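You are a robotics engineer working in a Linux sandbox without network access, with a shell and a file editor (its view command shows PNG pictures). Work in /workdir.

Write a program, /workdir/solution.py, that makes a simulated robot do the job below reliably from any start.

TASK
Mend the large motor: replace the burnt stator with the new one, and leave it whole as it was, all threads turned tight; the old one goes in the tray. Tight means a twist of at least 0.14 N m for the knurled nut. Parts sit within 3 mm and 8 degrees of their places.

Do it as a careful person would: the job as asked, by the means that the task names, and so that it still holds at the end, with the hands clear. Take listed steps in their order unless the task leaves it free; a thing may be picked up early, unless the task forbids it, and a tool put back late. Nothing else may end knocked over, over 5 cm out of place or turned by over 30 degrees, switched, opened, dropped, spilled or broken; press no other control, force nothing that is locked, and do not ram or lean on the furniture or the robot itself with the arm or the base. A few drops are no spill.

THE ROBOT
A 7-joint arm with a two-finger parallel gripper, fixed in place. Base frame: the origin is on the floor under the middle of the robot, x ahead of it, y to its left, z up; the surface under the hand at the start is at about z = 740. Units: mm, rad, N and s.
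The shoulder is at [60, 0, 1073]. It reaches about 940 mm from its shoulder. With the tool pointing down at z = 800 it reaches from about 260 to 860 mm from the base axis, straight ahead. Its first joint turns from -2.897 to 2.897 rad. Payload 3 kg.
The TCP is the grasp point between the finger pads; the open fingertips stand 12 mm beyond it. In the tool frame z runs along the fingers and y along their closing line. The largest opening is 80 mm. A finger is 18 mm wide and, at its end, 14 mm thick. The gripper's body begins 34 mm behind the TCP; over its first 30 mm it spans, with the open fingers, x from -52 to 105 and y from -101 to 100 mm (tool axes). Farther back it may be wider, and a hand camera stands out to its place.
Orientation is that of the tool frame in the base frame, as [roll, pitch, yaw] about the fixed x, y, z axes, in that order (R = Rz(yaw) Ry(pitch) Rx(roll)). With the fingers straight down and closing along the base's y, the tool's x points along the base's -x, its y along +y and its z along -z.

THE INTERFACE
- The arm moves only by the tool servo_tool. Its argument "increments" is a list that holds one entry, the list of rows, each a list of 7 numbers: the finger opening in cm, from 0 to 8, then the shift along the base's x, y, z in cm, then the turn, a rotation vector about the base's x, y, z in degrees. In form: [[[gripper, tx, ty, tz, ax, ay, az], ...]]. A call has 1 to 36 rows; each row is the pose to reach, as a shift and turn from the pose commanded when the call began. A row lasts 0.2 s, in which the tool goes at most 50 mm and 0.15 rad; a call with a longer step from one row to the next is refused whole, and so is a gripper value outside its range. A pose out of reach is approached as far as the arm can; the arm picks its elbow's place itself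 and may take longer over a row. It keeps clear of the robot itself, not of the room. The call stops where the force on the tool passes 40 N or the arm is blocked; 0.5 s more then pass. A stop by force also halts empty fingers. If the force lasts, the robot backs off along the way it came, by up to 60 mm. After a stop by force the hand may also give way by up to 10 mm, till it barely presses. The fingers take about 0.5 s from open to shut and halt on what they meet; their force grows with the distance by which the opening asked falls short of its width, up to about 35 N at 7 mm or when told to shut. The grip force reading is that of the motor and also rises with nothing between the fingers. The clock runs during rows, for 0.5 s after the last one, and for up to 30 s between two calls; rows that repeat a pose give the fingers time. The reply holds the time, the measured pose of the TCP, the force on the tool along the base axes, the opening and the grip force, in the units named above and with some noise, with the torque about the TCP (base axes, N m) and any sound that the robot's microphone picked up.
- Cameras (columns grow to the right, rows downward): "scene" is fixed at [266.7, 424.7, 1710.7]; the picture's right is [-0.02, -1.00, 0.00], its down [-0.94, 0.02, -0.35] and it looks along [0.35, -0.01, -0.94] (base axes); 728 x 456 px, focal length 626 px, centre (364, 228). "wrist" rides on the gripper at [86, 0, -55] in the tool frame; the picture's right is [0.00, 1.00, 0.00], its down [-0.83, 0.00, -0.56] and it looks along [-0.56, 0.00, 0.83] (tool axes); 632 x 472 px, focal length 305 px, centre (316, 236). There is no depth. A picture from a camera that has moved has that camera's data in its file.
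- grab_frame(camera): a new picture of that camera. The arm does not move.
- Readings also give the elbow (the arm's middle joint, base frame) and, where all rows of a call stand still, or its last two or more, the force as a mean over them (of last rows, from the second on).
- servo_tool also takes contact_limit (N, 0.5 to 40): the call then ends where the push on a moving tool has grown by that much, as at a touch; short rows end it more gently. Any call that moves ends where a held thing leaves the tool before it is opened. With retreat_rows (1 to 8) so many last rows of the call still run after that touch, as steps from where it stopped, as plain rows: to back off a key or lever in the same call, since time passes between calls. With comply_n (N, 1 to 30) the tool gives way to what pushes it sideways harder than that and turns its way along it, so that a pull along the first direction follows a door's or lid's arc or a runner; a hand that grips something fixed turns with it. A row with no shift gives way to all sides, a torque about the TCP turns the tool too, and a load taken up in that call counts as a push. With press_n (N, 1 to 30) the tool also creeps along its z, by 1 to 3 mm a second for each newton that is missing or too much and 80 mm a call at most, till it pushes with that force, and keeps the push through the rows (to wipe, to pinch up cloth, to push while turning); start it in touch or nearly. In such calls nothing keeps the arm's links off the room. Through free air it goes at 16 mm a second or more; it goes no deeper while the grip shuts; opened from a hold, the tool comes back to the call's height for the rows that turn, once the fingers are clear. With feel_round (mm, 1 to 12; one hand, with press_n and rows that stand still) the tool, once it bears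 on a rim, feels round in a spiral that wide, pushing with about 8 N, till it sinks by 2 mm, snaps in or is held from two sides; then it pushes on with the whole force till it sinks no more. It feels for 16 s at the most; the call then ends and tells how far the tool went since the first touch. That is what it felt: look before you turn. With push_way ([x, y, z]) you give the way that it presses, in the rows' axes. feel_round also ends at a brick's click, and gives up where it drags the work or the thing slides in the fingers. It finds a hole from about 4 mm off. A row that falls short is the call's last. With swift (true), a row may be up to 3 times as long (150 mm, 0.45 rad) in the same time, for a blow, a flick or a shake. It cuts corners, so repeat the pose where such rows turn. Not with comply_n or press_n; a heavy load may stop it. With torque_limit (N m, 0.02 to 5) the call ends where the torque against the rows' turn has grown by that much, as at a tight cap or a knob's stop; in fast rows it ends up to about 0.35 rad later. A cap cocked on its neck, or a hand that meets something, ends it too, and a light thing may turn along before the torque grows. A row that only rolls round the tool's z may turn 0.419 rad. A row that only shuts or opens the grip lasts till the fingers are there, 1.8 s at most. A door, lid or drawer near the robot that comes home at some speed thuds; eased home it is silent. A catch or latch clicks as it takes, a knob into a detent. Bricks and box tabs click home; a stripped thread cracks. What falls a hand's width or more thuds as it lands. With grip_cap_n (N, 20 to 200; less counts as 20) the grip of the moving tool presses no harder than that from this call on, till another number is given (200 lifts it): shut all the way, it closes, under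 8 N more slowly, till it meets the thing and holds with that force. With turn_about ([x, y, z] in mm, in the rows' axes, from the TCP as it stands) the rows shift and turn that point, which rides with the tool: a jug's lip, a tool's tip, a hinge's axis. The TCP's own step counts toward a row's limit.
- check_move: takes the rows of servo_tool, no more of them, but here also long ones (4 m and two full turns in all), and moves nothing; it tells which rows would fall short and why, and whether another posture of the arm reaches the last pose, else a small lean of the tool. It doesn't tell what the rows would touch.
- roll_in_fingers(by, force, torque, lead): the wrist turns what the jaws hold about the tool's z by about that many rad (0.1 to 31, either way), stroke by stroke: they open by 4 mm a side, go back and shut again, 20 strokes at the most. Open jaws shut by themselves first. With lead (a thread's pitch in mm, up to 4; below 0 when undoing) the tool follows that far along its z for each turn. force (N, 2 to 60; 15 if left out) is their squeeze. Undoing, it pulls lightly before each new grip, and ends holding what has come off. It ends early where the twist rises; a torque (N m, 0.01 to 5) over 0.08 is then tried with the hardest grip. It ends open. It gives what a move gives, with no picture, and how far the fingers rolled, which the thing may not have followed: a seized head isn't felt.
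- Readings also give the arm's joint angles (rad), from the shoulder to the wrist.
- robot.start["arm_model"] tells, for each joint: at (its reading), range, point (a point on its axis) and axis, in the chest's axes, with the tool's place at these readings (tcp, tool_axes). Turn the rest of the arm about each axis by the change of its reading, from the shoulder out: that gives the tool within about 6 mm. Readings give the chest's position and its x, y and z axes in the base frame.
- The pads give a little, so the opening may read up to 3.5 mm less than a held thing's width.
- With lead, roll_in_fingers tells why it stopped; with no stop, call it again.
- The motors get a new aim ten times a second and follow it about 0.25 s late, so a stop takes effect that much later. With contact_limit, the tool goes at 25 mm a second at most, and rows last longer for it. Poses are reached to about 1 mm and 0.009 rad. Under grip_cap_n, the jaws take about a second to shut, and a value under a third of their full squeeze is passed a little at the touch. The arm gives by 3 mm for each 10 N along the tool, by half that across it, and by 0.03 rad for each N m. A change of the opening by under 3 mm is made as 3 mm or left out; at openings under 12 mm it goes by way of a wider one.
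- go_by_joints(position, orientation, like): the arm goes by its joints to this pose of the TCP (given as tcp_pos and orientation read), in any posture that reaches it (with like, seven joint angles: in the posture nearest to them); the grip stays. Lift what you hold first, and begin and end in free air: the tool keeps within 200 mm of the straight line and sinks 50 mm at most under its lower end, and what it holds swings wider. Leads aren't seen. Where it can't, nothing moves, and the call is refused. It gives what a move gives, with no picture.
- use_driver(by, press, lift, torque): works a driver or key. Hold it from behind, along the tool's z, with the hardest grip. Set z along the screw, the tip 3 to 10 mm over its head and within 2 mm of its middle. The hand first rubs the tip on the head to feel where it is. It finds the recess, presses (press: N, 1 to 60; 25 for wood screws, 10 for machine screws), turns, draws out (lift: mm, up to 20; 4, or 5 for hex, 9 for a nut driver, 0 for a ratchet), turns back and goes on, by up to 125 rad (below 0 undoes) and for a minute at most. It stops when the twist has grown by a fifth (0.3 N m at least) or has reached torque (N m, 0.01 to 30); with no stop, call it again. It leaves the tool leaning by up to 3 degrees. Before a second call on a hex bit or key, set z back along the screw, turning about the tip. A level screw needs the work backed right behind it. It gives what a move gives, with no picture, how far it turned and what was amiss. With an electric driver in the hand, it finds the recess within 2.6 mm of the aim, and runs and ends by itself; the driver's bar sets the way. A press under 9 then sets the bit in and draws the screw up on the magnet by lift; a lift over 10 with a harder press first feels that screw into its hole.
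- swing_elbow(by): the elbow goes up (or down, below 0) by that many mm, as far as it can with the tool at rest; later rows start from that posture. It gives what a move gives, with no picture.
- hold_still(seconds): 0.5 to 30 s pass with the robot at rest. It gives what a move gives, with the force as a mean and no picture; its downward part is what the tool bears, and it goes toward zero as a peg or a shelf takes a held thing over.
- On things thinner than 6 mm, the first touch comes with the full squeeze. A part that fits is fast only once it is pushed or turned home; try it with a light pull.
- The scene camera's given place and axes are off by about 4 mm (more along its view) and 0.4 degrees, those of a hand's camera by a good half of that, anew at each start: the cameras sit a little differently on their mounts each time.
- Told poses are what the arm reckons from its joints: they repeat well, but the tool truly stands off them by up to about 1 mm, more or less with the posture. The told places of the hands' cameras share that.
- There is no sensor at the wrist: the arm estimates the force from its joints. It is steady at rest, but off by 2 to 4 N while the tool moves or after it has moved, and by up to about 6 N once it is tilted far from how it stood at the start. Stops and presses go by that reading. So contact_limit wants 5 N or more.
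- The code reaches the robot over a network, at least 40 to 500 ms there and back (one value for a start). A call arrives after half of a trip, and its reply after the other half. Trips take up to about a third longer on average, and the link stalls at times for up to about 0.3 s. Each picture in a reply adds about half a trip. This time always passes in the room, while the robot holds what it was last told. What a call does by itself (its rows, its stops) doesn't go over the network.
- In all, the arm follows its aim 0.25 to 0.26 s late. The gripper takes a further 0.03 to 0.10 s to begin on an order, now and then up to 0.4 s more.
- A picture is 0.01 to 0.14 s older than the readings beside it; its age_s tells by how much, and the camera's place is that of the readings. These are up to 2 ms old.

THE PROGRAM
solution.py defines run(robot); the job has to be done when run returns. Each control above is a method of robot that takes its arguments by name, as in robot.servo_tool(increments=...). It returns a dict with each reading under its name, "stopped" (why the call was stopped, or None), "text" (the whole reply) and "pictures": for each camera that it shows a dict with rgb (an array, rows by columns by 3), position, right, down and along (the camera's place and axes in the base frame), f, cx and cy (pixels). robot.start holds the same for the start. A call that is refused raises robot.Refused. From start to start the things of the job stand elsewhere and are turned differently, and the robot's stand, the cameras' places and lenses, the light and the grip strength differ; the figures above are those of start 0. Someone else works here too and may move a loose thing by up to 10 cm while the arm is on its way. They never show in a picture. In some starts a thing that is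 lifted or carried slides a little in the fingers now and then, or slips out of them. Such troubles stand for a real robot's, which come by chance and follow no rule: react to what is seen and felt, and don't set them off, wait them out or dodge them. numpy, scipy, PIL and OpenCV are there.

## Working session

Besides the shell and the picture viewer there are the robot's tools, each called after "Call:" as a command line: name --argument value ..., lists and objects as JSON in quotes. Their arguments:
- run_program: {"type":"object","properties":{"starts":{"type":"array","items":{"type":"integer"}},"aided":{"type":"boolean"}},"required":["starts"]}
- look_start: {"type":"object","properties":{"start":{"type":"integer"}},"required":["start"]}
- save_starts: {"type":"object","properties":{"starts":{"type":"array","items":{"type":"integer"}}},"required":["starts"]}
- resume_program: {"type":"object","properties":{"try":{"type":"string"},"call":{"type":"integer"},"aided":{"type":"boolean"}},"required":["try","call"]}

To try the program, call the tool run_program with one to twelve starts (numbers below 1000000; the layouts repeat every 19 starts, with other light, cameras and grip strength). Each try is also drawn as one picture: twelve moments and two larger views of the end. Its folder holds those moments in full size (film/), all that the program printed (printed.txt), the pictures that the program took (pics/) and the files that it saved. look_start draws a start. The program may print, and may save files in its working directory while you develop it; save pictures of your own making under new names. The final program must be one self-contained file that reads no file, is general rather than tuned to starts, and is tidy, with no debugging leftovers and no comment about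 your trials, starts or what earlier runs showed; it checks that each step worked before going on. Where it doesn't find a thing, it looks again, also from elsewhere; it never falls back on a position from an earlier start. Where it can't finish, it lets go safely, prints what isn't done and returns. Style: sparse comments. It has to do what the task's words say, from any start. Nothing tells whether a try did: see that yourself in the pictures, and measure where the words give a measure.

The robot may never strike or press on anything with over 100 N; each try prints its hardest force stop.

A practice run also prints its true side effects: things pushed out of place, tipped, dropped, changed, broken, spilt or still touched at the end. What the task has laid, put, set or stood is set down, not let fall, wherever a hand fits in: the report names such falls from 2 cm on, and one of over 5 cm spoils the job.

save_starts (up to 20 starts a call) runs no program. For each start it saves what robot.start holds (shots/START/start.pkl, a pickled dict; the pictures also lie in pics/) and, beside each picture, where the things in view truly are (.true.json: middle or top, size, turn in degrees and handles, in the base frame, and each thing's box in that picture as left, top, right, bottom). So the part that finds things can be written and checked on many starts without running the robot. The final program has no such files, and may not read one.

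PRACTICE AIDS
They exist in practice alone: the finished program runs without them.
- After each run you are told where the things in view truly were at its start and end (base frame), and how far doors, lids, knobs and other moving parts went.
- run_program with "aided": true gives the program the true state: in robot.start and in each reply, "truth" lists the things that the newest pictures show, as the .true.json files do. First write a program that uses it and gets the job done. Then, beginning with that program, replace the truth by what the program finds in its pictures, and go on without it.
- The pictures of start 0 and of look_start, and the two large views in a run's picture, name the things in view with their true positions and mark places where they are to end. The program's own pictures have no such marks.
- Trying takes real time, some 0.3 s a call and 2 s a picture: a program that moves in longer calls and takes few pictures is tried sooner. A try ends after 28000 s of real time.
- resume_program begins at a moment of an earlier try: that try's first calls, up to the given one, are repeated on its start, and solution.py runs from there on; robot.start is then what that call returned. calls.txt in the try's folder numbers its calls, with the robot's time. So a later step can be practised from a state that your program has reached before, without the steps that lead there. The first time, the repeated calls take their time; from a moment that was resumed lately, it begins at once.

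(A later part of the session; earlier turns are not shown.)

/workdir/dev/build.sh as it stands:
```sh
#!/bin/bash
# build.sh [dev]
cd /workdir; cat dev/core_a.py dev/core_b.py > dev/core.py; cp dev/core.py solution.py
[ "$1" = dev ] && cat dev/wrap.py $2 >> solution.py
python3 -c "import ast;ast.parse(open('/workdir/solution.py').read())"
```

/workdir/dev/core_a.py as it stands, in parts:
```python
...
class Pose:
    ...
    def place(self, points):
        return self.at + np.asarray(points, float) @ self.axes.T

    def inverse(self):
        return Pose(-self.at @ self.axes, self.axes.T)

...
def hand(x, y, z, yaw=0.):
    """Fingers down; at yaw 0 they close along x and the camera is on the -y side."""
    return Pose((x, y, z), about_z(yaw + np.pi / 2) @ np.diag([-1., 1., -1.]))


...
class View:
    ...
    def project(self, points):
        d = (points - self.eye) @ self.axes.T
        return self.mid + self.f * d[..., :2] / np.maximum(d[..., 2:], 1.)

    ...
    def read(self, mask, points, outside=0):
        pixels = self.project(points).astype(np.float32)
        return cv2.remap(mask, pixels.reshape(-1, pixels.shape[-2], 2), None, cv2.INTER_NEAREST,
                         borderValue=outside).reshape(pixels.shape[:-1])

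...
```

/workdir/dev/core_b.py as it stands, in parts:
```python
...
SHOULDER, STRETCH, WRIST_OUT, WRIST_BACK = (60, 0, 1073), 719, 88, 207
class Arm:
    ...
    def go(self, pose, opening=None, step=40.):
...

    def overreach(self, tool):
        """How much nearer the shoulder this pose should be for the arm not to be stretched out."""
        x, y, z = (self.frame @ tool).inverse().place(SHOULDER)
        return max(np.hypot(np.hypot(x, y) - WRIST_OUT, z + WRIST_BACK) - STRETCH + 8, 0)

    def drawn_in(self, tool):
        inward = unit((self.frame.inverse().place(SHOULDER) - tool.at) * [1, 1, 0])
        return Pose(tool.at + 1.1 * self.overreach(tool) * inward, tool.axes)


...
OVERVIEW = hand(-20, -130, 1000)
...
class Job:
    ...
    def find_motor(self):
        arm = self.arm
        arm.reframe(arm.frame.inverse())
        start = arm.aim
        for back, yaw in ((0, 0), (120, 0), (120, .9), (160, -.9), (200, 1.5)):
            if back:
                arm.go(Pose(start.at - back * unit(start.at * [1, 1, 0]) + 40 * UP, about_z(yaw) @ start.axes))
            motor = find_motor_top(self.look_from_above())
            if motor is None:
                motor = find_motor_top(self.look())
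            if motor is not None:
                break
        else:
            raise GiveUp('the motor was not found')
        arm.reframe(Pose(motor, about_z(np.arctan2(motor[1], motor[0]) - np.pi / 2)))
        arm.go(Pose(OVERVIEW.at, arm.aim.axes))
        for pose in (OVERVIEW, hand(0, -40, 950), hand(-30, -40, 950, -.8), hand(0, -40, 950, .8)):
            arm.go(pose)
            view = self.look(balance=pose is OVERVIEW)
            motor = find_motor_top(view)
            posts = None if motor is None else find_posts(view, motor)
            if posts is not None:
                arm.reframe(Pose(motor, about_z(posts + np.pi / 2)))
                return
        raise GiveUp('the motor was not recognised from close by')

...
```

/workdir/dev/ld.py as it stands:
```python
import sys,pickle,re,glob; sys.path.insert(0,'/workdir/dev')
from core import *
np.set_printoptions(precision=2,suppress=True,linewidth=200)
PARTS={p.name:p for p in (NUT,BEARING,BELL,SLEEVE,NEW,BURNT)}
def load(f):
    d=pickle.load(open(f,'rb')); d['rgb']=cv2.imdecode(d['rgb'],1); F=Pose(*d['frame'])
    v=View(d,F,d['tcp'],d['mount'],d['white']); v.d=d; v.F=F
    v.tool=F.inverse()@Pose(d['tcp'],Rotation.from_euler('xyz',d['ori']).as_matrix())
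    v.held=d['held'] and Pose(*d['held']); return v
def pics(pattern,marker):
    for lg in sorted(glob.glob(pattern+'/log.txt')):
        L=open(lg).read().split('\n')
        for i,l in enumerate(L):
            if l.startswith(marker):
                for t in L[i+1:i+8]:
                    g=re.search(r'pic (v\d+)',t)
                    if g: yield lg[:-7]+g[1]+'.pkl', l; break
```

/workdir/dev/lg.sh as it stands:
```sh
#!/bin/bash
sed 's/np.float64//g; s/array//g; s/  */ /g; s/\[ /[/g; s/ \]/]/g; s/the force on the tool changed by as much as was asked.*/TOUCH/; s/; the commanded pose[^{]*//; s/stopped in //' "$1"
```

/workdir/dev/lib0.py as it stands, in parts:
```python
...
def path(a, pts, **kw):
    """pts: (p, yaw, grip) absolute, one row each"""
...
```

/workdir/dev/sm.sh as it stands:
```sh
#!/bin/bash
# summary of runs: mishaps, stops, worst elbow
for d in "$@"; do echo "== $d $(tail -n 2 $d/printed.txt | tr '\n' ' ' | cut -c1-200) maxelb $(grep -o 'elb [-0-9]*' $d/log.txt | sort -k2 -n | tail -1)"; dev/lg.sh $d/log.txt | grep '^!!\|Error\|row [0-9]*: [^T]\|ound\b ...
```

Call:
run_program --starts '[4,6,9,10,11,12,13,14,15,16,17,18]' --aided true

```text
start 4: the program ran to its end; ended at 521 s after 261 calls; force stops 0; side effects: none; picture: runs/018_start4/film.png
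truly, at the start (base frame, mm): new stator middle [201.0, 750.0, 752.0], turned 16.0 degrees; motor bell middle [213.0, 572.0, 783.0], turned 0.0 degrees; ball bearing middle [213.0, 572.0, 804.0], turned 0.0 degrees; knurled nut middle [213.0, 572.0, 817.0], turned 0.0 degrees; burnt stator middle [213.0, 565.0, 771.0], turned 0.0 degrees; scrap top [322.0, 469.0, 744.0], turned 15.0 degrees; tray middle [322.0, 469.0, 752.0], turned 15.0 degrees
truly, at the end (base frame, mm): new stator middle [213.0, 565.0, 771.0], turned 0.0 degrees; spacer sleeve middle [213.0, 572.0, 790.0], turned 0.0 degrees; motor bell middle [213.0, 571.0, 783.0], turned 0.0 degrees; ball bearing middle [213.0, 573.0, 804.0], turned 0.0 degrees; knurled nut middle [213.0, 572.0, 817.0], turned 105.0 degrees; burnt stator middle [323.0, 461.0, 756.0], turned 1.0 degrees; scrap top [322.0, 469.0, 744.0], turned 15.0 degrees; tray middle [322.0, 469.0, 752.0], turned 15.0 degrees; yellow plug middle [-22.0, 516.0, 745.0], turned 0.0 degrees; yellow plug middle [-62.0, 516.0, 745.0], turned 0.0 degrees; charging lead middle [-22.0, 619.0, 743.0]; yellow plug middle [-102.0, 516.0, 745.0], turned 0.0 degrees; charging lead middle [-62.0, 619.0, 743.0]; charging lead middle [-102.0, 619.0, 743.0]; yellow plug middle [-22.0, 722.0, 745.0], turned 0.0 degrees
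The motor is mended.
clock 520.5

start 6: the program ran to its end; ended at 495 s after 247 calls; force stops 0; side effects: none; picture: runs/018_start6/film.png
truly, at the start (base frame, mm): new stator middle [475.0, 534.0, 752.0], turned 132.0 degrees; motor bell middle [590.0, 431.0, 783.0], turned -45.0 degrees; ball bearing middle [590.0, 431.0, 804.0], turned -45.0 degrees; knurled nut middle [590.0, 431.0, 817.0], turned -45.0 degrees; burnt stator middle [585.0, 425.0, 771.0], turned -45.0 degrees; scrap top [689.0, 331.0, 744.0], turned -50.0 degrees
truly, at the end (base frame, mm): new stator middle [586.0, 425.0, 771.0], turned -45.0 degrees; spacer sleeve middle [590.0, 431.0, 790.0], turned -45.0 degrees; motor bell middle [591.0, 431.0, 783.0], turned -45.0 degrees; ball bearing middle [591.0, 430.0, 804.0], turned -45.0 degrees; knurled nut middle [590.0, 431.0, 817.0], turned -44.0 degrees; burnt stator middle [683.0, 332.0, 756.0], turned -95.0 degrees; scrap top [689.0, 331.0, 744.0], turned -50.0 degrees; tray middle [689.0, 331.0, 752.0], turned -50.0 degrees; yellow plug middle [385.0, 557.0, 745.0], turned -45.0 degrees; yellow plug middle [356.0, 585.0, 745.0], turned -45.0 degrees; charging lead middle [457.0, 630.0, 743.0]; yellow plug middle [328.0, 614.0, 745.0], turned -45.0 degrees; charging lead middle [429.0, 658.0, 743.0]; charging lead middle [401.0, 687.0, 743.0]; yellow plug middle [530.0, 703.0, 745.0], turned -45.0 degrees
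The motor is mended.
clock 494.7

start 9: the program ran to its end; ended at 693 s after 376 calls; force stops 0; side effects: none; picture: runs/018_start9/film.png
truly, at the start (base frame, mm): new stator middle [764.0, -114.0, 752.0], turned 155.0 degrees; motor bell middle [672.0, -163.0, 783.0], turned -90.0 degrees; ball bearing middle [672.0, -163.0, 804.0], turned -90.0 degrees; knurled nut middle [672.0, -163.0, 817.0], turned -90.0 degrees; burnt stator middle [665.0, -163.0, 771.0], turned -90.0 degrees; scrap top [652.0, -314.0, 744.0], turned -88.0 degrees; tray middle [652.0, -314.0, 752.0], turned -88.0 degrees; yellow plug middle [616.0, 72.0, 745.0], turned -90.0 degrees
truly, at the end (base frame, mm): new stator middle [852.0, -153.0, 753.0], turned -26.0 degrees; spacer sleeve middle [557.0, -199.0, 746.0], turned -90.0 degrees; motor bell middle [500.0, -127.0, 757.0], turned -90.0 degrees; ball bearing middle [562.0, -84.0, 744.0], turned -89.0 degrees; knurled nut middle [572.0, -143.0, 747.0], turned -45.0 degrees; burnt stator middle [648.0, -308.0, 756.0], turned -150.0 degrees; scrap top [652.0, -314.0, 744.0], turned -88.0 degrees; tray middle [652.0, -314.0, 752.0], turned -88.0 degrees; yellow plug middle [616.0, 72.0, 745.0], turned -90.0 degrees; charging lead middle [719.0, 72.0, 743.0]; motor leaflet middle [1002.0, -155.0, 873.0], turned -87.0 degrees; yellow plug middle [822.0, 72.0, 745.0], turned -90.0 degrees; yellow plug middle [616.0, 112.0, 745.0], turned -90.0 degrees; charging lead middle [719.0, 112.0, 743.0]; yellow plug middle [822.0, 112.0, 745.0], turned -90.0 degrees; charging lead middle [719.0, 152.0, 743.0]
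Trying again: the arm stopped on its way (stopped in row 5: the held thing left the tool; the commanded pose is now the measured one).
Trying again: the new stator was not found.
Trying again: the new stator was not found.
Trying again: the new stator was not found.
Trying again: the new stator is no longer there.
Trying again: the new stator was not found.
Trying again: the new stator was not found.
Trying again: the new stator was not found.
Stopped, as a step kept going wrong. Not done: fit the new stator; fit the spacer sleeve; fit the motor bell; fit the ball bearing; screw the nut on tight; take the hand clear
clock 692.8

start 10: the program ran to its end; ended at 544 s after 244 calls; force stops 0; side effects: none; picture: runs/018_start10/film.png
truly, at the start (base frame, mm): new stator middle [648.0, 401.0, 752.0], turned -163.0 degrees; motor bell middle [555.0, 325.0, 783.0], turned -45.0 degrees; ball bearing middle [555.0, 325.0, 804.0], turned -45.0 degrees; knurled nut middle [555.0, 325.0, 817.0], turned -45.0 degrees; burnt stator middle [550.0, 319.0, 771.0], turned -45.0 degrees; scrap top [637.0, 206.0, 744.0], turned -42.0 degrees; yellow plug middle [293.0, 508.0, 745.0], turned -45.0 degrees; yellow plug middle [321.0, 479.0, 745.0], turned -45.0 degrees; yellow plug middle [349.0, 451.0, 745.0], turned -45.0 degrees; charging lead middle [365.0, 581.0, 743.0]; charging lead middle [394.0, 552.0, 743.0]; charging lead middle [422.0, 524.0, 743.0]; yellow plug middle [438.0, 653.0, 745.0], turned -45.0 degrees
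truly, at the end (base frame, mm): new stator middle [550.0, 319.0, 771.0], turned -45.0 degrees; spacer sleeve middle [556.0, 325.0, 790.0], turned -45.0 degrees; motor bell middle [555.0, 324.0, 783.0], turned -45.0 degrees; ball bearing middle [555.0, 325.0, 804.0], turned -45.0 degrees; knurled nut middle [555.0, 325.0, 817.0], turned -42.0 degrees; burnt stator middle [632.0, 207.0, 756.0], turned -95.0 degrees; scrap top [637.0, 206.0, 744.0], turned -42.0 degrees; tray middle [637.0, 206.0, 752.0], turned -42.0 degrees; yellow plug middle [349.0, 451.0, 745.0], turned -45.0 degrees; yellow plug middle [321.0, 479.0, 745.0], turned -45.0 degrees; charging lead middle [422.0, 524.0, 743.0]; yellow plug middle [293.0, 508.0, 745.0], turned -45.0 degrees; charging lead middle [394.0, 552.0, 743.0]; charging lead middle [365.0, 581.0, 743.0]; yellow plug middle [495.0, 597.0, 745.0], turned -45.0 degrees
The motor is mended.
clock 543.7

start 11: the program ran to its end; ended at 510 s after 249 calls; force stops 0; side effects: none; picture: runs/018_start11/film.png
truly, at the start (base frame, mm): new stator middle [522.0, 406.0, 752.0], turned -17.0 degrees; motor bell middle [661.0, 431.0, 783.0], turned -45.0 degrees; ball bearing middle [661.0, 431.0, 804.0], turned -45.0 degrees; knurled nut middle [661.0, 431.0, 817.0], turned -45.0 degrees; burnt stator middle [656.0, 425.0, 771.0], turned -45.0 degrees; scrap top [775.0, 367.0, 744.0], turned -19.0 degrees
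truly, at the end (base frame, mm): new stator middle [656.0, 426.0, 771.0], turned -45.0 degrees; spacer sleeve middle [662.0, 431.0, 790.0], turned -44.0 degrees; motor bell middle [661.0, 431.0, 783.0], turned -45.0 degrees; ball bearing middle [661.0, 431.0, 804.0], turned -43.0 degrees; knurled nut middle [661.0, 431.0, 817.0], turned 58.0 degrees; burnt stator middle [764.0, 363.0, 756.0], turned -75.0 degrees; scrap top [775.0, 367.0, 744.0], turned -19.0 degrees; tray middle [775.0, 367.0, 752.0], turned -19.0 degrees; yellow plug middle [455.0, 557.0, 745.0], turned -45.0 degrees; yellow plug middle [427.0, 585.0, 745.0], turned -45.0 degrees; charging lead middle [528.0, 630.0, 743.0]; yellow plug middle [399.0, 614.0, 745.0], turned -45.0 degrees; charging lead middle [500.0, 658.0, 743.0]; charging lead middle [472.0, 687.0, 743.0]; yellow plug middle [601.0, 703.0, 745.0], turned -45.0 degrees
The motor is mended.
clock 509.9

start 12: the program ran to its end; ended at 550 s after 247 calls; force stops 0; side effects: none; picture: runs/018_start12/film.png
truly, at the start (base frame, mm): new stator middle [530.0, 471.0, 752.0], turned 78.0 degrees; motor bell middle [661.0, 431.0, 783.0], turned -45.0 degrees; ball bearing middle [661.0, 431.0, 804.0], turned -45.0 degrees; knurled nut middle [661.0, 431.0, 817.0], turned -45.0 degrees; burnt stator middle [656.0, 425.0, 771.0], turned -45.0 degrees; scrap top [780.0, 356.0, 744.0], turned -41.0 degrees; yellow plug middle [455.0, 557.0, 745.0], turned -45.0 degrees; yellow plug middle [427.0, 585.0, 745.0], turned -45.0 degrees; yellow plug middle [399.0, 614.0, 745.0], turned -45.0 degrees; charging lead middle [528.0, 630.0, 743.0]; charging lead middle [500.0, 658.0, 743.0]; charging lead middle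 [472.0, 687.0, 743.0]
truly, at the end (base frame, mm): new stator middle [657.0, 425.0, 771.0], turned -45.0 degrees; spacer sleeve middle [662.0, 431.0, 790.0], turned -45.0 degrees; motor bell middle [661.0, 431.0, 783.0], turned -45.0 degrees; ball bearing middle [661.0, 430.0, 804.0], turned -45.0 degrees; knurled nut middle [661.0, 431.0, 817.0], turned 59.0 degrees; burnt stator middle [766.0, 354.0, 756.0], turned -85.0 degrees; scrap top [780.0, 356.0, 744.0], turned -41.0 degrees; tray middle [780.0, 356.0, 752.0], turned -41.0 degrees; yellow plug middle [455.0, 557.0, 745.0], turned -45.0 degrees; yellow plug middle [427.0, 585.0, 745.0], turned -45.0 degrees; charging lead middle [528.0, 630.0, 743.0]; yellow plug middle [399.0, 614.0, 745.0], turned -45.0 degrees; charging lead middle [500.0, 658.0, 743.0]; charging lead middle [472.0, 687.0, 743.0]; yellow plug middle [601.0, 703.0, 745.0], turned -45.0 degrees
The motor is mended.
clock 550.0

start 13: the program ran to its end; ended at 528 s after 248 calls; force stops 0; side effects: none; picture: runs/018_start13/film.png
truly, at the start (base frame, mm): new stator middle [260.0, 414.0, 752.0], turned 119.0 degrees; motor bell middle [213.0, 572.0, 783.0], turned 0.0 degrees; knurled nut middle [213.0, 572.0, 817.0], turned 0.0 degrees; burnt stator middle [213.0, 565.0, 771.0], turned 0.0 degrees; scrap top [342.0, 533.0, 744.0], turned 18.0 degrees; yellow plug middle [-22.0, 516.0, 745.0], turned 0.0 degrees; yellow plug middle [-62.0, 516.0, 745.0], turned 0.0 degrees; yellow plug middle [-102.0, 516.0, 745.0], turned 0.0 degrees; charging lead middle [-22.0, 619.0, 743.0]; charging lead middle [-62.0, 619.0, 743.0]; charging lead middle [-102.0, 619.0, 743.0]; yellow plug middle [-22.0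, 722.0, 745.0], turned 0.0 degrees; yellow plug middle [-62.0, 722.0, 745.0], turned 0.0 degrees; yellow plug middle [-102.0, 722.0, 745.0], turned 0.0 degrees
truly, at the end (base frame, mm): new stator middle [214.0, 565.0, 771.0], turned 0.0 degrees; spacer sleeve middle [213.0, 572.0, 790.0], turned 0.0 degrees; motor bell middle [213.0, 572.0, 783.0], turned 0.0 degrees; ball bearing middle [213.0, 572.0, 804.0], turned 0.0 degrees; knurled nut middle [213.0, 572.0, 817.0], turned 118.0 degrees; burnt stator middle [346.0, 528.0, 756.0], turned 40.0 degrees; scrap top [342.0, 533.0, 744.0], turned 18.0 degrees; tray middle [342.0, 533.0, 752.0], turned 18.0 degrees; yellow plug middle [-22.0, 516.0, 745.0], turned 0.0 degrees; yellow plug middle [-62.0, 516.0, 745.0], turned 0.0 degrees; charging lead middle [-22.0, 619.0, 743.0]; yellow plug middle [-102.0, 516.0, 745.0], turned 0.0 degrees; charging lead middle [-62.0, 619.0, 743.0]; charging lead middle [-102.0, 619.0, 743.0]; yellow plug middle [-22.0, 722.0, 745.0], turned 0.0 degrees
The motor is mended.
clock 528.0

start 14: the program ran to its end; ended at 473 s after 296 calls; force stops 0; side effects: none; picture: runs/018_start14/film.png
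truly, at the start (base frame, mm): new stator middle [705.0, 479.0, 752.0], turned -151.0 degrees; motor bell middle [626.0, 395.0, 783.0], turned -45.0 degrees; ball bearing middle [626.0, 395.0, 804.0], turned -45.0 degrees; knurled nut middle [626.0, 395.0, 817.0], turned -45.0 degrees; burnt stator middle [621.0, 390.0, 771.0], turned -45.0 degrees; scrap top [658.0, 270.0, 744.0], turned -60.0 degrees
truly, at the end (base frame, mm): new stator middle [620.0, 391.0, 771.0], turned -45.0 degrees; spacer sleeve middle [626.0, 395.0, 790.0], turned -45.0 degrees; motor bell middle [481.0, 380.0, 757.0], turned 133.0 degrees; ball bearing middle [492.0, 306.0, 744.0], turned -45.0 degrees; knurled nut middle [542.0, 338.0, 747.0], turned -102.0 degrees; burnt stator middle [654.0, 265.0, 756.0], turned -45.0 degrees; scrap top [658.0, 270.0, 744.0], turned -60.0 degrees; tray middle [658.0, 270.0, 752.0], turned -60.0 degrees; motor leaflet middle [841.0, 618.0, 873.0], turned -43.0 degrees; yellow plug middle [420.0, 522.0, 745.0], turned -45.0 degrees; charging lead middle [493.0, 595.0, 743.0]; yellow plug middle [566.0, 668.0, 745.0], turned -45.0 degrees; yellow plug middle [392.0, 550.0, 745.0], turned -45.0 degrees; charging lead middle [464.0, 623.0, 743.0]; yellow plug middle [537.0, 696.0, 745.0], turned -45.0 degrees; yellow plug middle [363.0, 578.0, 745.0], turned -45.0 degrees
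Trying again: the arm stopped on its way (stopped in row 5: the held thing left the tool; the commanded pose is now the measured one).
Trying again: the motor bell did not go down to its seat.
Trying again: the motor bell is no longer there.
Trying again: the motor bell was not found.
Trying again: the motor bell was not found.
Trying again: the motor bell was not found.
Trying again: the motor bell is no longer there.
Trying again: the motor bell was not found.
Stopped, as a step kept going wrong. Not done: fit the motor bell; fit the ball bearing; screw the nut on tight; take the hand clear
clock 473.2

start 15: the program ran to its end; ended at 513 s after 247 calls; force stops 0; side effects: none; picture: runs/018_start15/film.png
truly, at the start (base frame, mm): new stator middle [561.0, 536.0, 752.0], turned -7.0 degrees; spacer sleeve middle [520.0, 431.0, 790.0], turned -45.0 degrees; motor bell middle [520.0, 431.0, 783.0], turned -45.0 degrees; ball bearing middle [520.0, 431.0, 804.0], turned -45.0 degrees; knurled nut middle [520.0, 431.0, 817.0], turned -45.0 degrees; burnt stator middle [514.0, 426.0, 771.0], turned -45.0 degrees; scrap top [556.0, 295.0, 744.0], turned -13.0 degrees; tray middle [556.0, 295.0, 752.0], turned -13.0 degrees
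truly, at the end (base frame, mm): new stator middle [515.0, 425.0, 771.0], turned -45.0 degrees; spacer sleeve middle [520.0, 431.0, 790.0], turned -45.0 degrees; motor bell middle [520.0, 431.0, 783.0], turned -45.0 degrees; ball bearing middle [520.0, 431.0, 804.0], turned -45.0 degrees; knurled nut middle [520.0, 431.0, 817.0], turned 59.0 degrees; burnt stator middle [552.0, 291.0, 756.0], turned -45.0 degrees; scrap top [556.0, 295.0, 744.0], turned -13.0 degrees; tray middle [556.0, 295.0, 752.0], turned -13.0 degrees; yellow plug middle [314.0, 557.0, 745.0], turned -45.0 degrees; yellow plug middle [286.0, 586.0, 745.0], turned -45.0 degrees; charging lead middle [387.0, 630.0, 743.0]; yellow plug middle [257.0, 614.0, 745.0], turned -45.0 degrees; charging lead middle [358.0, 658.0, 743.0]; charging lead middle [330.0, 687.0, 743.0]; yellow plug middle [459.0, 703.0, 745.0], turned -45.0 degrees
The motor is mended.
clock 513.4

start 16: the program ran to its end; ended at 532 s after 271 calls; force stops 0; side effects: none; picture: runs/018_start16/film.png
truly, at the start (base frame, mm): new stator middle [548.0, 484.0, 752.0], turned 31.0 degrees; motor bell middle [484.0, 395.0, 783.0], turned -45.0 degrees; knurled nut middle [484.0, 395.0, 817.0], turned -45.0 degrees; burnt stator middle [479.0, 390.0, 771.0], turned -45.0 degrees; scrap top [587.0, 330.0, 744.0], turned -15.0 degrees
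truly, at the end (base frame, mm): new stator middle [479.0, 390.0, 771.0], turned -46.0 degrees; spacer sleeve middle [484.0, 395.0, 790.0], turned -65.0 degrees; motor bell middle [485.0, 395.0, 783.0], turned -45.0 degrees; ball bearing middle [485.0, 396.0, 804.0], turned -44.0 degrees; knurled nut middle [484.0, 395.0, 817.0], turned 13.0 degrees; burnt stator middle [580.0, 328.0, 756.0], turned -75.0 degrees; scrap top [587.0, 330.0, 744.0], turned -15.0 degrees; tray middle [587.0, 330.0, 752.0], turned -15.0 degrees; yellow plug middle [279.0, 522.0, 745.0], turned -45.0 degrees; yellow plug middle [250.0, 550.0, 745.0], turned -45.0 degrees; charging lead middle [351.0, 595.0, 743.0]; yellow plug middle [222.0, 578.0, 745.0], turned -45.0 degrees; charging lead middle [323.0, 623.0, 743.0]; charging lead middle [295.0, 651.0, 743.0]; yellow plug middle [424.0, 668.0, 745.0], turned -45.0 degrees
Trying again: the arm stopped on its way (stopped in row 7: the arm was blocked (forearm on something outside); the commanded pose is now the measured one).
Trying again: the arm stopped on its way (stopped in row 9: the arm was blocked (forearm on something outside); the commanded pose is now the measured one).
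Trying again: the arm stopped on its way (stopped in row 4: the arm was blocked; the commanded pose is now the measured one).
Trying again: the spacer sleeve is no longer there.
The motor is mended.
clock 532.0

start 17: the program ran to its end; ended at 522 s after 249 calls; force stops 0; side effects: none; picture: runs/018_start17/film.png
truly, at the start (base frame, mm): new stator middle [704.0, 373.0, 752.0], turned -75.0 degrees; spacer sleeve middle [555.0, 325.0, 790.0], turned -45.0 degrees; motor bell middle [555.0, 325.0, 783.0], turned -45.0 degrees; ball bearing middle [555.0, 325.0, 804.0], turned -45.0 degrees; knurled nut middle [555.0, 325.0, 817.0], turned -45.0 degrees; burnt stator middle [550.0, 319.0, 771.0], turned -45.0 degrees; scrap top [632.0, 193.0, 744.0], turned -43.0 degrees; yellow plug middle [349.0, 451.0, 745.0], turned -45.0 degrees; yellow plug middle [321.0, 479.0, 745.0], turned -45.0 degrees; charging lead middle [422.0, 524.0, 743.0]; yellow plug middle [293.0, 508.0, 745.0], turned -45.0 degrees; charging lead middle [394.0, 552.0, 743.0]; charging lead middle [366.0, 581.0, 743.0]; yellow plug middle [495.0, 597.0, 745.0], turned -45.0 degrees; yellow plug middle [467.0, 625.0, 745.0], turned -45.0 degrees; yellow plug middle [438.0, 653.0, 745.0], turned -45.0 degrees
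truly, at the end (base frame, mm): new stator middle [550.0, 320.0, 771.0], turned -45.0 degrees; spacer sleeve middle [555.0, 325.0, 790.0], turned -45.0 degrees; motor bell middle [555.0, 325.0, 783.0], turned -45.0 degrees; ball bearing middle [555.0, 325.0, 804.0], turned -45.0 degrees; knurled nut middle [555.0, 325.0, 817.0], turned -42.0 degrees; burnt stator middle [624.0, 195.0, 756.0], turned -105.0 degrees; scrap top [632.0, 193.0, 744.0], turned -43.0 degrees; tray middle [632.0, 193.0, 752.0], turned -43.0 degrees; yellow plug middle [349.0, 451.0, 745.0], turned -45.0 degrees; yellow plug middle [321.0, 479.0, 745.0], turned -45.0 degrees; charging lead middle [422.0, 524.0, 743.0]; yellow plug middle [293.0, 508.0, 745.0], turned -45.0 degrees; charging lead middle [394.0, 552.0, 743.0]; charging lead middle [366.0, 581.0, 743.0]; yellow plug middle [495.0, 597.0, 745.0], turned -45.0 degrees
The motor is mended.
clock 521.5

start 18: the program ran to its end; ended at 544 s after 249 calls; force stops 0; side effects: none; picture: runs/018_start18/film.png
truly, at the start (base frame, mm): new stator middle [574.0, 555.0, 752.0], turned -159.0 degrees; motor bell middle [520.0, 431.0, 783.0], turned -45.0 degrees; ball bearing middle [520.0, 431.0, 804.0], turned -45.0 degrees; knurled nut middle [520.0, 431.0, 817.0], turned -45.0 degrees; burnt stator middle [514.0, 426.0, 771.0], turned -45.0 degrees; scrap top [670.0, 365.0, 744.0], turned -41.0 degrees; yellow plug middle [257.0, 614.0, 745.0], turned -45.0 degrees; yellow plug middle [286.0, 586.0, 745.0], turned -45.0 degrees; yellow plug middle [314.0, 557.0, 745.0], turned -45.0 degrees; charging lead middle [330.0, 687.0, 743.0]; charging lead middle [358.0, 658.0, 743.0]; charging lead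 middle [387.0, 630.0, 743.0]
truly, at the end (base frame, mm): new stator middle [515.0, 425.0, 771.0], turned -45.0 degrees; spacer sleeve middle [520.0, 431.0, 790.0], turned -45.0 degrees; motor bell middle [519.0, 431.0, 783.0], turned -45.0 degrees; ball bearing middle [520.0, 431.0, 804.0], turned -45.0 degrees; knurled nut middle [520.0, 431.0, 817.0], turned 60.0 degrees; burnt stator middle [667.0, 371.0, 756.0], turned -105.0 degrees; scrap top [670.0, 365.0, 744.0], turned -41.0 degrees; yellow plug middle [314.0, 557.0, 745.0], turned -45.0 degrees; tray middle [670.0, 365.0, 752.0], turned -41.0 degrees; yellow plug middle [286.0, 586.0, 745.0], turned -45.0 degrees; charging lead middle [387.0, 630.0, 743.0]; yellow plug middle [257.0, 614.0, 745.0], turned -45.0 degrees; charging lead middle [358.0, 658.0, 743.0]; charging lead middle [330.0, 687.0, 743.0]; yellow plug middle [459.0, 703.0, 745.0], turned -45.0 degrees
The motor is mended.
clock 543.6
```

```bash
cd /workdir
N=0 dev/sm.sh runs/018_* | sed -E 's/ (Trying|The motor|Stopped).*(clock)/ \2/' | cut -c1-100; for s in 9 14; do dev/lg.sh runs/018_start$s/log.txt | grep -B7 -A5 -m1 'left the tool' | cut -c1-420; done
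```

```text
== runs/018_start10 clock 543.7  maxelb elb 49
== runs/018_start11 clock 509.9  maxelb elb 8
== runs/018_start12 clock 550.0  maxelb elb 17
== runs/018_start13 clock 528.0  maxelb elb 50
== runs/018_start14 clock 473.2  maxelb elb 35
== runs/018_start15 clock 513.4  maxelb elb 65
== runs/018_start16 clock 532.0  maxelb elb 120
== runs/018_start17 clock 521.5  maxelb elb 33
== runs/018_start18 clock 543.6  maxelb elb 36
== runs/018_start4 clock 520.5  maxelb elb 50
== runs/018_start6 clock 494.7  maxelb elb 59
== runs/018_start9 clock 692.8  maxelb elb 45
 plan roughly False tool yaw -115 crowd 0
125 284.3 servo [-35.4 85.3 850.3] yaw -115.1 tilt 9.8 F [-0.7 0.4 -0.9] Tz 0.06 w 57.0 elb -191 
126 285.8 servo [-35.1 85.5 802.4] yaw -114.9 tilt 9.8 F [-0.1 -0.6 -0.2] Tz 0.14 w 57.0 elb -189 
127 pic v019 wrist
 fit new stator [-40.28 88.33 763.45] hd 155.0 tilt 9.1 moved [0.3 -0.3 0.] agree 0.96 shows 0.83 true c [-49.2 92.1 752.] yaw -115 tilt 10
128 289.1 servo {'conta': 6} [-40.2 87.8 767.6] yaw -114.9 tilt 9.3 F [0.6 -0.4 0.3] Tz 0.09 w 57.0 elb -188 
129 290.9 servo [-40.3 87.9 767.9] yaw -115.0 tilt 9.0 F [-0.7 0.2 1.9] Tz 0.11 w 40.2 elb -189 
130 292.7 servo [-40.5 87.8 862.6] yaw -114.9 tilt 9.0 F [-0.5 0.1 -2.2] Tz 0.02 w 0.0 elb -196 row 5: the held thing left the tool
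!! pick the arm stopped on its way (row 5: the held thing left the tool
>> back_off
131 294.4 servo [-40.3 87.8 862.4] yaw -115.0 tilt 9.0 F [-0.4 0.2 -2.3] Tz 0.02 w 10.0 elb -195 
132 295.9 servo {'conta': 20} [-40.8 87.9 870.2] yaw -115.0 tilt 9.0 F [-2.3 -0.4 -2.5] Tz -0.06 w 10.0 elb -194 
 after ('knurled ', ([-19.9, -99.9, 747.]), 'yaw', 45, 'tilt', 0) ('ball bea', ([-78.9, -110. , 744.]), 'yaw', 1, 'tilt', 0) ('motor be', ([-35.8, -171.9, 757.]), 'yaw', 0, 'tilt', 0) ('spacer s', ([36.1, -114.8, 746.]), 'yaw', 0, 'tilt', 0) ('new stat', ([-10.4, 180.2, 753.]), 'yaw', 64, 'tilt', 180) ('burnt st', ([145. , -23.6, 756.]), 'yaw', -60, 'tilt', 10)
 plan roughly False tool yaw 0 crowd 0
152 285.6 servo [-92.5 -111.7 849.5] yaw 0.1 tilt 0.2 F [0.1 -0. -0.6] Tz 0.04 w 66.0 elb -72 
153 286.9 servo [-92.7 -111.8 802.] yaw 0.1 tilt 0.2 F [-0.8 0.5 -0.1] Tz 0.22 w 66.0 elb -65 
154 pic v027 wrist
 fit motor bell [-92.24 -112.03 774.] hd -90.0 tilt 0.0 moved [0.3 -0.1 -0.] agree 0.84 shows 1.00 true c [-92.1 -111.5 757.] yaw 0 tilt 0
155 289.5 servo {'conta': 6} [-92.2 -111.9 765.8] yaw 0.1 tilt 0.3 F [-1.2 -0.5 -0.7] Tz 0.25 w 66.0 elb -62 
156 290.9 servo [-92.2 -112.1 765.7] yaw 0.1 tilt 0.3 F [-1.8 -0.3 -0.7] Tz 0.27 w 49.6 elb -62 
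157 292.4 servo [-91.6 -111.7 861.] yaw 0.2 tilt 0.2 F [-0.3 0.1 -1.3] Tz 0.04 w 0.0 elb -74 row 5: the held thing left the tool
!! pick the arm stopped on its way (row 5: the held thing left the tool
>> back_off
158 293.9 servo [-91.7 -111.5 861.1] yaw 0.2 tilt 0.2 F [-0.3 0.6 -1.] Tz 0.07 w 10.0 elb -74 
159 295.1 servo {'conta': 20} [-91.9 -111.4 869.9] yaw 0.2 tilt 0.2 F [0.6 -0.3 -2.4] Tz -0.13 w 10.0 elb -75 
 after ('knurled ', ([-19.2, -99.8, 747.]), 'yaw', -57, 'tilt', 0) ('ball bea', ([-32.2, -157.8, 744.]), 'yaw', 0, 'tilt', 0) ('motor be', ([-192.5, -106.8, 757.]), 'yaw', 178, 'tilt', 180) ('spacer s', ([-0.4, 0.5, 790.]), 'yaw', 0, 'tilt', 0) ('new stat', ([-1.1, -7.3, 771.]), 'yaw', 0, 'tilt', 0) ('burnt st', ([111.7, -72.8, 756.]), 'yaw', 0, 'tilt', 10)
```

```bash
cd /workdir; dev/lg.sh runs/018_start16/log.txt | grep -n 'elb\|>> [ps]\|!!' | sed -E 's/F \[[^]]*\] Tz [-0-9.]+ //' | awk 'NR<12 || NR%9==0 || /block|!!/' | cut -c1-150 | head -60
```

```text
3:2 2.4 servo [-20.1 -130.1 1000.2] yaw -38.7 tilt 0.0 w 80.0 elb -93 
4:3 4.3 servo [-19.7 -129.9 1000.2] yaw 0.1 tilt 0.1 w 80.0 elb -64 
7:5 6.3 servo [0. 0.1 909.9] yaw 0.1 tilt 0.1 w 80.0 elb 75 
10:7 9.2 servo [-1.8 0.6 876.7] yaw 37.4 tilt 0.6 w 80.0 elb 95 row 7: the arm was blocked (forearm on something outside){'the forearm leant on someth
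11:!! calibrate the arm stopped on its way (row 7: the arm was blocked (forearm on something outside)
13:8 10.4 servo [-1.7 0.7 876.7] yaw 37.4 tilt 0.6 w 80.0 elb 95 {'hardest press of base, trunk or arm so far': '45 N'}
14:9 11.4 servo {'conta': 20} [-1.8 0.6 876.7] yaw 37.4 tilt 0.6 w 80.0 elb 95 {'hardest press of base, trunk or arm so far': '45 N'}
17:10 13.4 servo [0.3 -0.4 910.2] yaw 0.0 tilt 0.2 w 80.0 elb 64 {'hardest press of base, trunk or arm so far': '45 N'}
20:12 16.7 servo [-1.1 0.2 863.3] yaw 51.3 tilt 0.2 w 80.0 elb 95 row 9: the arm was blocked (forearm on something outside){'the forearm leant on some
21:!! calibrate the arm stopped on its way (row 9: the arm was blocked (forearm on something outside)
23:13 17.8 servo [-1.2 0.3 863.5] yaw 51.3 tilt 0.3 w 80.0 elb 95 {'hardest press of base, trunk or arm so far': '45 N'}
41:23 33.3 servo [-19.7 -130.4 1000.1] yaw 0.1 tilt 0.1 w 80.0 elb -100 {'hardest press of base, trunk or arm so far': '45 N'}
54:30 44.4 servo [-0.1 -0.2 823.2] yaw 40.2 tilt 0.4 w 27.2 elb 120 row 7: the arm was blocked (forearm on something outside){'the forearm leant on so
57:31 48.0 servo [0.3 0. 822.9] yaw -60.0 tilt 0.1 w 26.9 elb 63 {'the forearm leant on something, up to 20 N': '', 'hardest press of base, trunk or a
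58:32 50.3 servo [-0.6 0.3 823.2] yaw 44.3 tilt 0.2 w 26.7 elb 113 row 7: the arm was blocked (forearm on something outside){'the forearm leant on som
62:34 56.8 servo [-0.4 0. 823.5] yaw 50.1 tilt 0.2 w 27.0 elb 119 row 7: the arm was blocked (forearm on something outside){'the forearm leant on some
66:36 63.3 servo [-0.4 0. 823.8] yaw 56.2 tilt 0.2 w 26.6 elb 119 row 7: the arm was blocked (forearm on something outside){'the forearm leant on some
69:37 66.9 servo [0.1 -0.2 824.2] yaw -60.2 tilt 0.2 w 26.6 elb 54 {'the forearm leant on something, up to 16 N': '', 'hardest press of base, trunk or
81:43 84.2 servo [0.6 0.4 824.6] yaw -60.0 tilt 0.0 w 26.6 elb 52 {'hardest press of base, trunk or arm so far': '45 N'}
93:49 101.6 servo [0.6 0.3 826.3] yaw -60.1 tilt 0.1 w 26.6 elb 50 {'hardest press of base, trunk or arm so far': '45 N'}
105:55 118.9 servo [-0.3 -0.1 826.9] yaw -59.9 tilt 0.1 w 26.6 elb 53 {'hardest press of base, trunk or arm so far': '45 N'}
116:62 134.4 servo [-0.8 0.1 828.6] yaw 60.4 tilt 0.1 w 26.6 elb 118 {'hardest press of base, trunk or arm so far': '45 N'}
127:69 147.9 servo [0.4 0.1 829.2] yaw -59.9 tilt 0.1 w 26.6 elb 52 {'the forearm leant on something, up to 15 N': '', 'hardest press of base, trunk o
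134:74 158.2 servo [-0.3 0.3 830.1] yaw 58.5 tilt 0.2 w 26.6 elb 119 row 7: the arm was blocked (forearm on something outside){'the forearm leant on s
138:>> park knurled nut
152:85 172.4 servo [-0.8 0.3 837.9] yaw -0.4 tilt 0.1 w 38.1 elb 83 {'hardest press of base, trunk or arm so far': '45 N'}
162:94 187.1 servo [-78.4 -110.2 850.4] yaw -0.1 tilt 0.2 w 38.1 elb 35 {'hardest press of base, trunk or arm so far': '45 N'}
175:101 200.2 servo [-38.2 -171.6 869.9] yaw -0.3 tilt 0.0 w 49.8 elb -25 {'hardest press of base, trunk or arm so far': '45 N'}
189:110 213.5 servo {'conta': 6} [0.2 0.5 797.2] yaw 0.1 tilt 0.1 w 32.6 elb 96 {'hardest press of base, trunk or arm so far': '45 N'}
199:>> pick burnt stator
213:127 242.0 servo [117.4 28.6 825.4] yaw -30.2 tilt 0.2 w 40.2 elb 106 row 4: the arm was blocked{'the forearm leant on something, up to 27 N': '', 
214:!! scrap the arm stopped on its way (row 4: the arm was blocked
225:>> pick new stator
241:143 266.8 servo [0.9 -0.9 862.3] yaw -29.8 tilt 0.1 w 40.0 elb 56 {'hardest press of base, trunk or arm so far': '45 N'}
257:>> pick spacer sleeve
268:!! pick the spacer sleeve is no longer there
275:161 322.1 servo [35.9 -140.3 850.5] yaw -0.1 tilt 0.3 w 43.0 elb 37 {'hardest press of base, trunk or arm so far': '45 N'}
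294:171 336.1 servo {'conta': 6} [0. 0.5 796.8] yaw -15.2 tilt 0.3 w 16.0 elb 73 row 16: TOUCH
312:181 347.7 servo {'conta': 6} [-37.8 -172. 765.6] yaw 0.0 tilt 0.1 w 65.9 elb 52 {'hardest press of base, trunk or arm so far': '45 N'}
329:>> pick ball bearing
345:199 373.4 servo [0.8 0.5 849.9] yaw -0.1 tilt 0.1 w 21.0 elb 83 {'hardest press of base, trunk or arm so far': '45 N'}
365:209 384.5 servo [-19. -101.6 788.7] yaw 0.0 tilt 0.1 w 44.0 elb 75 {'hardest press of base, trunk or arm so far': '45 N'}
381:218 398.8 servo [-0.1 -0.2 830.] yaw -59.9 tilt 0.1 w 26.6 elb 49 {'hardest press of base, trunk or arm so far': '45 N'}
393:227 412.7 servo [-0.3 -0.1 830.5] yaw 59.9 tilt 0.1 w 26.6 elb 113 {'hardest press of base, trunk or arm so far': '45 N'}
405:233 429.9 servo [-0.3 0.3 828.9] yaw 60.2 tilt 0.0 w 26.6 elb 114 {'hardest press of base, trunk or arm so far': '45 N'}
417:239 447.0 servo [-0.4 -0.2 827.6] yaw 60.1 tilt 0.1 w 26.6 elb 116 {'hardest press of base, trunk or arm so far': '45 N'}
429:245 464.4 servo [0. -0.2 826.4] yaw 59.9 tilt 0.2 w 26.6 elb 117 {'hardest press of base, trunk or arm so far': '45 N'}
441:251 481.5 servo [-0.1 -0.2 825.7] yaw 60.1 tilt 0.1 w 26.6 elb 114 {'hardest press of base, trunk or arm so far': '45 N'}
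453:257 498.8 servo [-0.1 0. 824.2] yaw 60.2 tilt 0.1 w 26.6 elb 116 {'hardest press of base, trunk or arm so far': '45 N'}
465:263 518.5 servo [0.3 -0.4 823.5] yaw 60.5 tilt 0.2 w 27.2 elb 116 {'hardest press of base, trunk or arm so far': '45 N'}
```

```bash
cd /workdir
python3 - <<'E'
import sys; sys.path.insert(0,'/workdir/dev')
from ld import *
out=[]
for run,c,rng in (('018_start9',(-10.4,180.2,753),range(20,45)),('018_start14',(-192.5,-106.8,757),range(28,55))):
    best=[]
    for i in rng:
        try: v=load(f'runs/{run}/v{i:03d}.pkl')
        except Exception: continue
        px=v.project(np.array(c)); d=np.linalg.norm(v.eye-c)
        if np.all(px>40) and np.all(px<v.size-40): best.append((d,i,px,v))
    best.sort(key=lambda b:b[0]); seen=[]
    for d,i,px,v in best:
        if any(np.linalg.norm(v.eye-e)<8 for e in seen): continue
        seen.append(v.eye); h=45*305/d
        M=np.array([[160/h,0,160-px[0]*160/h],[0,160/h,160-px[1]*160/h]])
        out.append(cv2.warpAffine(v.d['rgb'],M,(320,320),flags=cv2.INTER_CUBIC)); print(run,i,round(d),v.eye)
        if len(seen)==3: break
while len(out)<6: out.append(out[0]*0)
cv2.imwrite('/tmp/a.png',np.vstack([np.hstack(out[:3]),np.hstack(out[3:])])[...,::-1])
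E
```

```text
018_start9 30 214 [ -1.95  59.37 929.96]
018_start9 38 272 [-41.43 -23.47 929.99]
018_start9 37 307 [  0.89 -85.64 906.14]
018_start14 29 131 [-192.58 -192.2   856.66]
018_start14 37 168 [ -91.63 -198.4   856.06]
018_start14 46 211 [ -92.27 -220.27  904.3 ]
```

View /tmp/a.png

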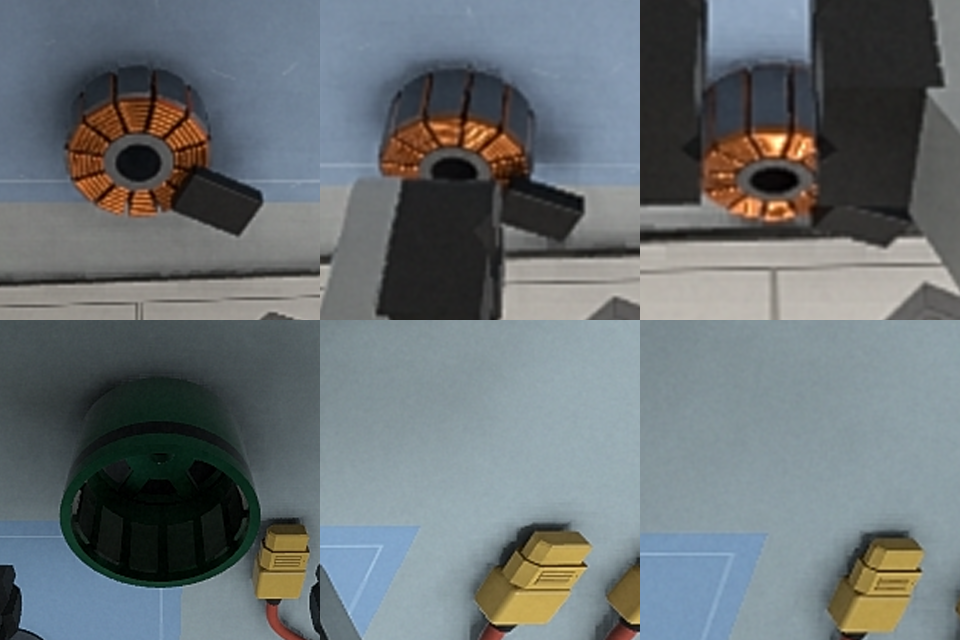

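```bash
cd /workdir; python3 - <<'E'
s=open('dev/core_b.py').read()
s=s.replace('''    def overreach(self''','''    def tuck_elbow(self):
        """Take a posture that keeps the elbow a little to the left, away from the wall."""
        at, like = self.reading['tcp_pos'], list(self.reading['joint angles'])
        like[0], like[2], like[4] = np.arctan2(at[1] - SHOULDER[1], at[0] - SHOULDER[0]) + .3, -.3, 0.
        self.reading = self.robot.go_by_joints(position=at, orientation=self.reading['orientation'], like=like)
        self.aim = self.tool

    def overreach(self''')
s=s.replace('''        arm.go(Pose(OVERVIEW.at, arm.aim.axes))
''','''        arm.go(Pose(OVERVIEW.at, arm.aim.axes))
        arm.go(OVERVIEW)
        arm.tuck_elbow()
''')
open('dev/core_b.py','w').write(s)
E
cat > dev/e3.py <<'E'

def _run(robot):
    j = Job(robot); a = j.arm
    def p(t): print(t, np.array(a.reading['joint angles']), (a.frame.inverse().place(a.reading['elbow'])[0]).round(), a.reading['clock'])
    _t = Arm.tuck_elbow
    def t(s): p('before'); _t(s); p('after')
    Arm.tuck_elbow = t
    j.find_motor()
    for q in (hand(0,0,910), hand(0,0,850,1.1), hand(0,0,850,-1.1), OVERVIEW, hand(0,0,850), a.drawn_in(hand(150,40,850,.5)), hand(-100,-200,850), hand(0,0,850)):
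        a.go(q); p(q.at)
E
dev/build.sh dev dev/e3.py
```

```text
(no output)
```

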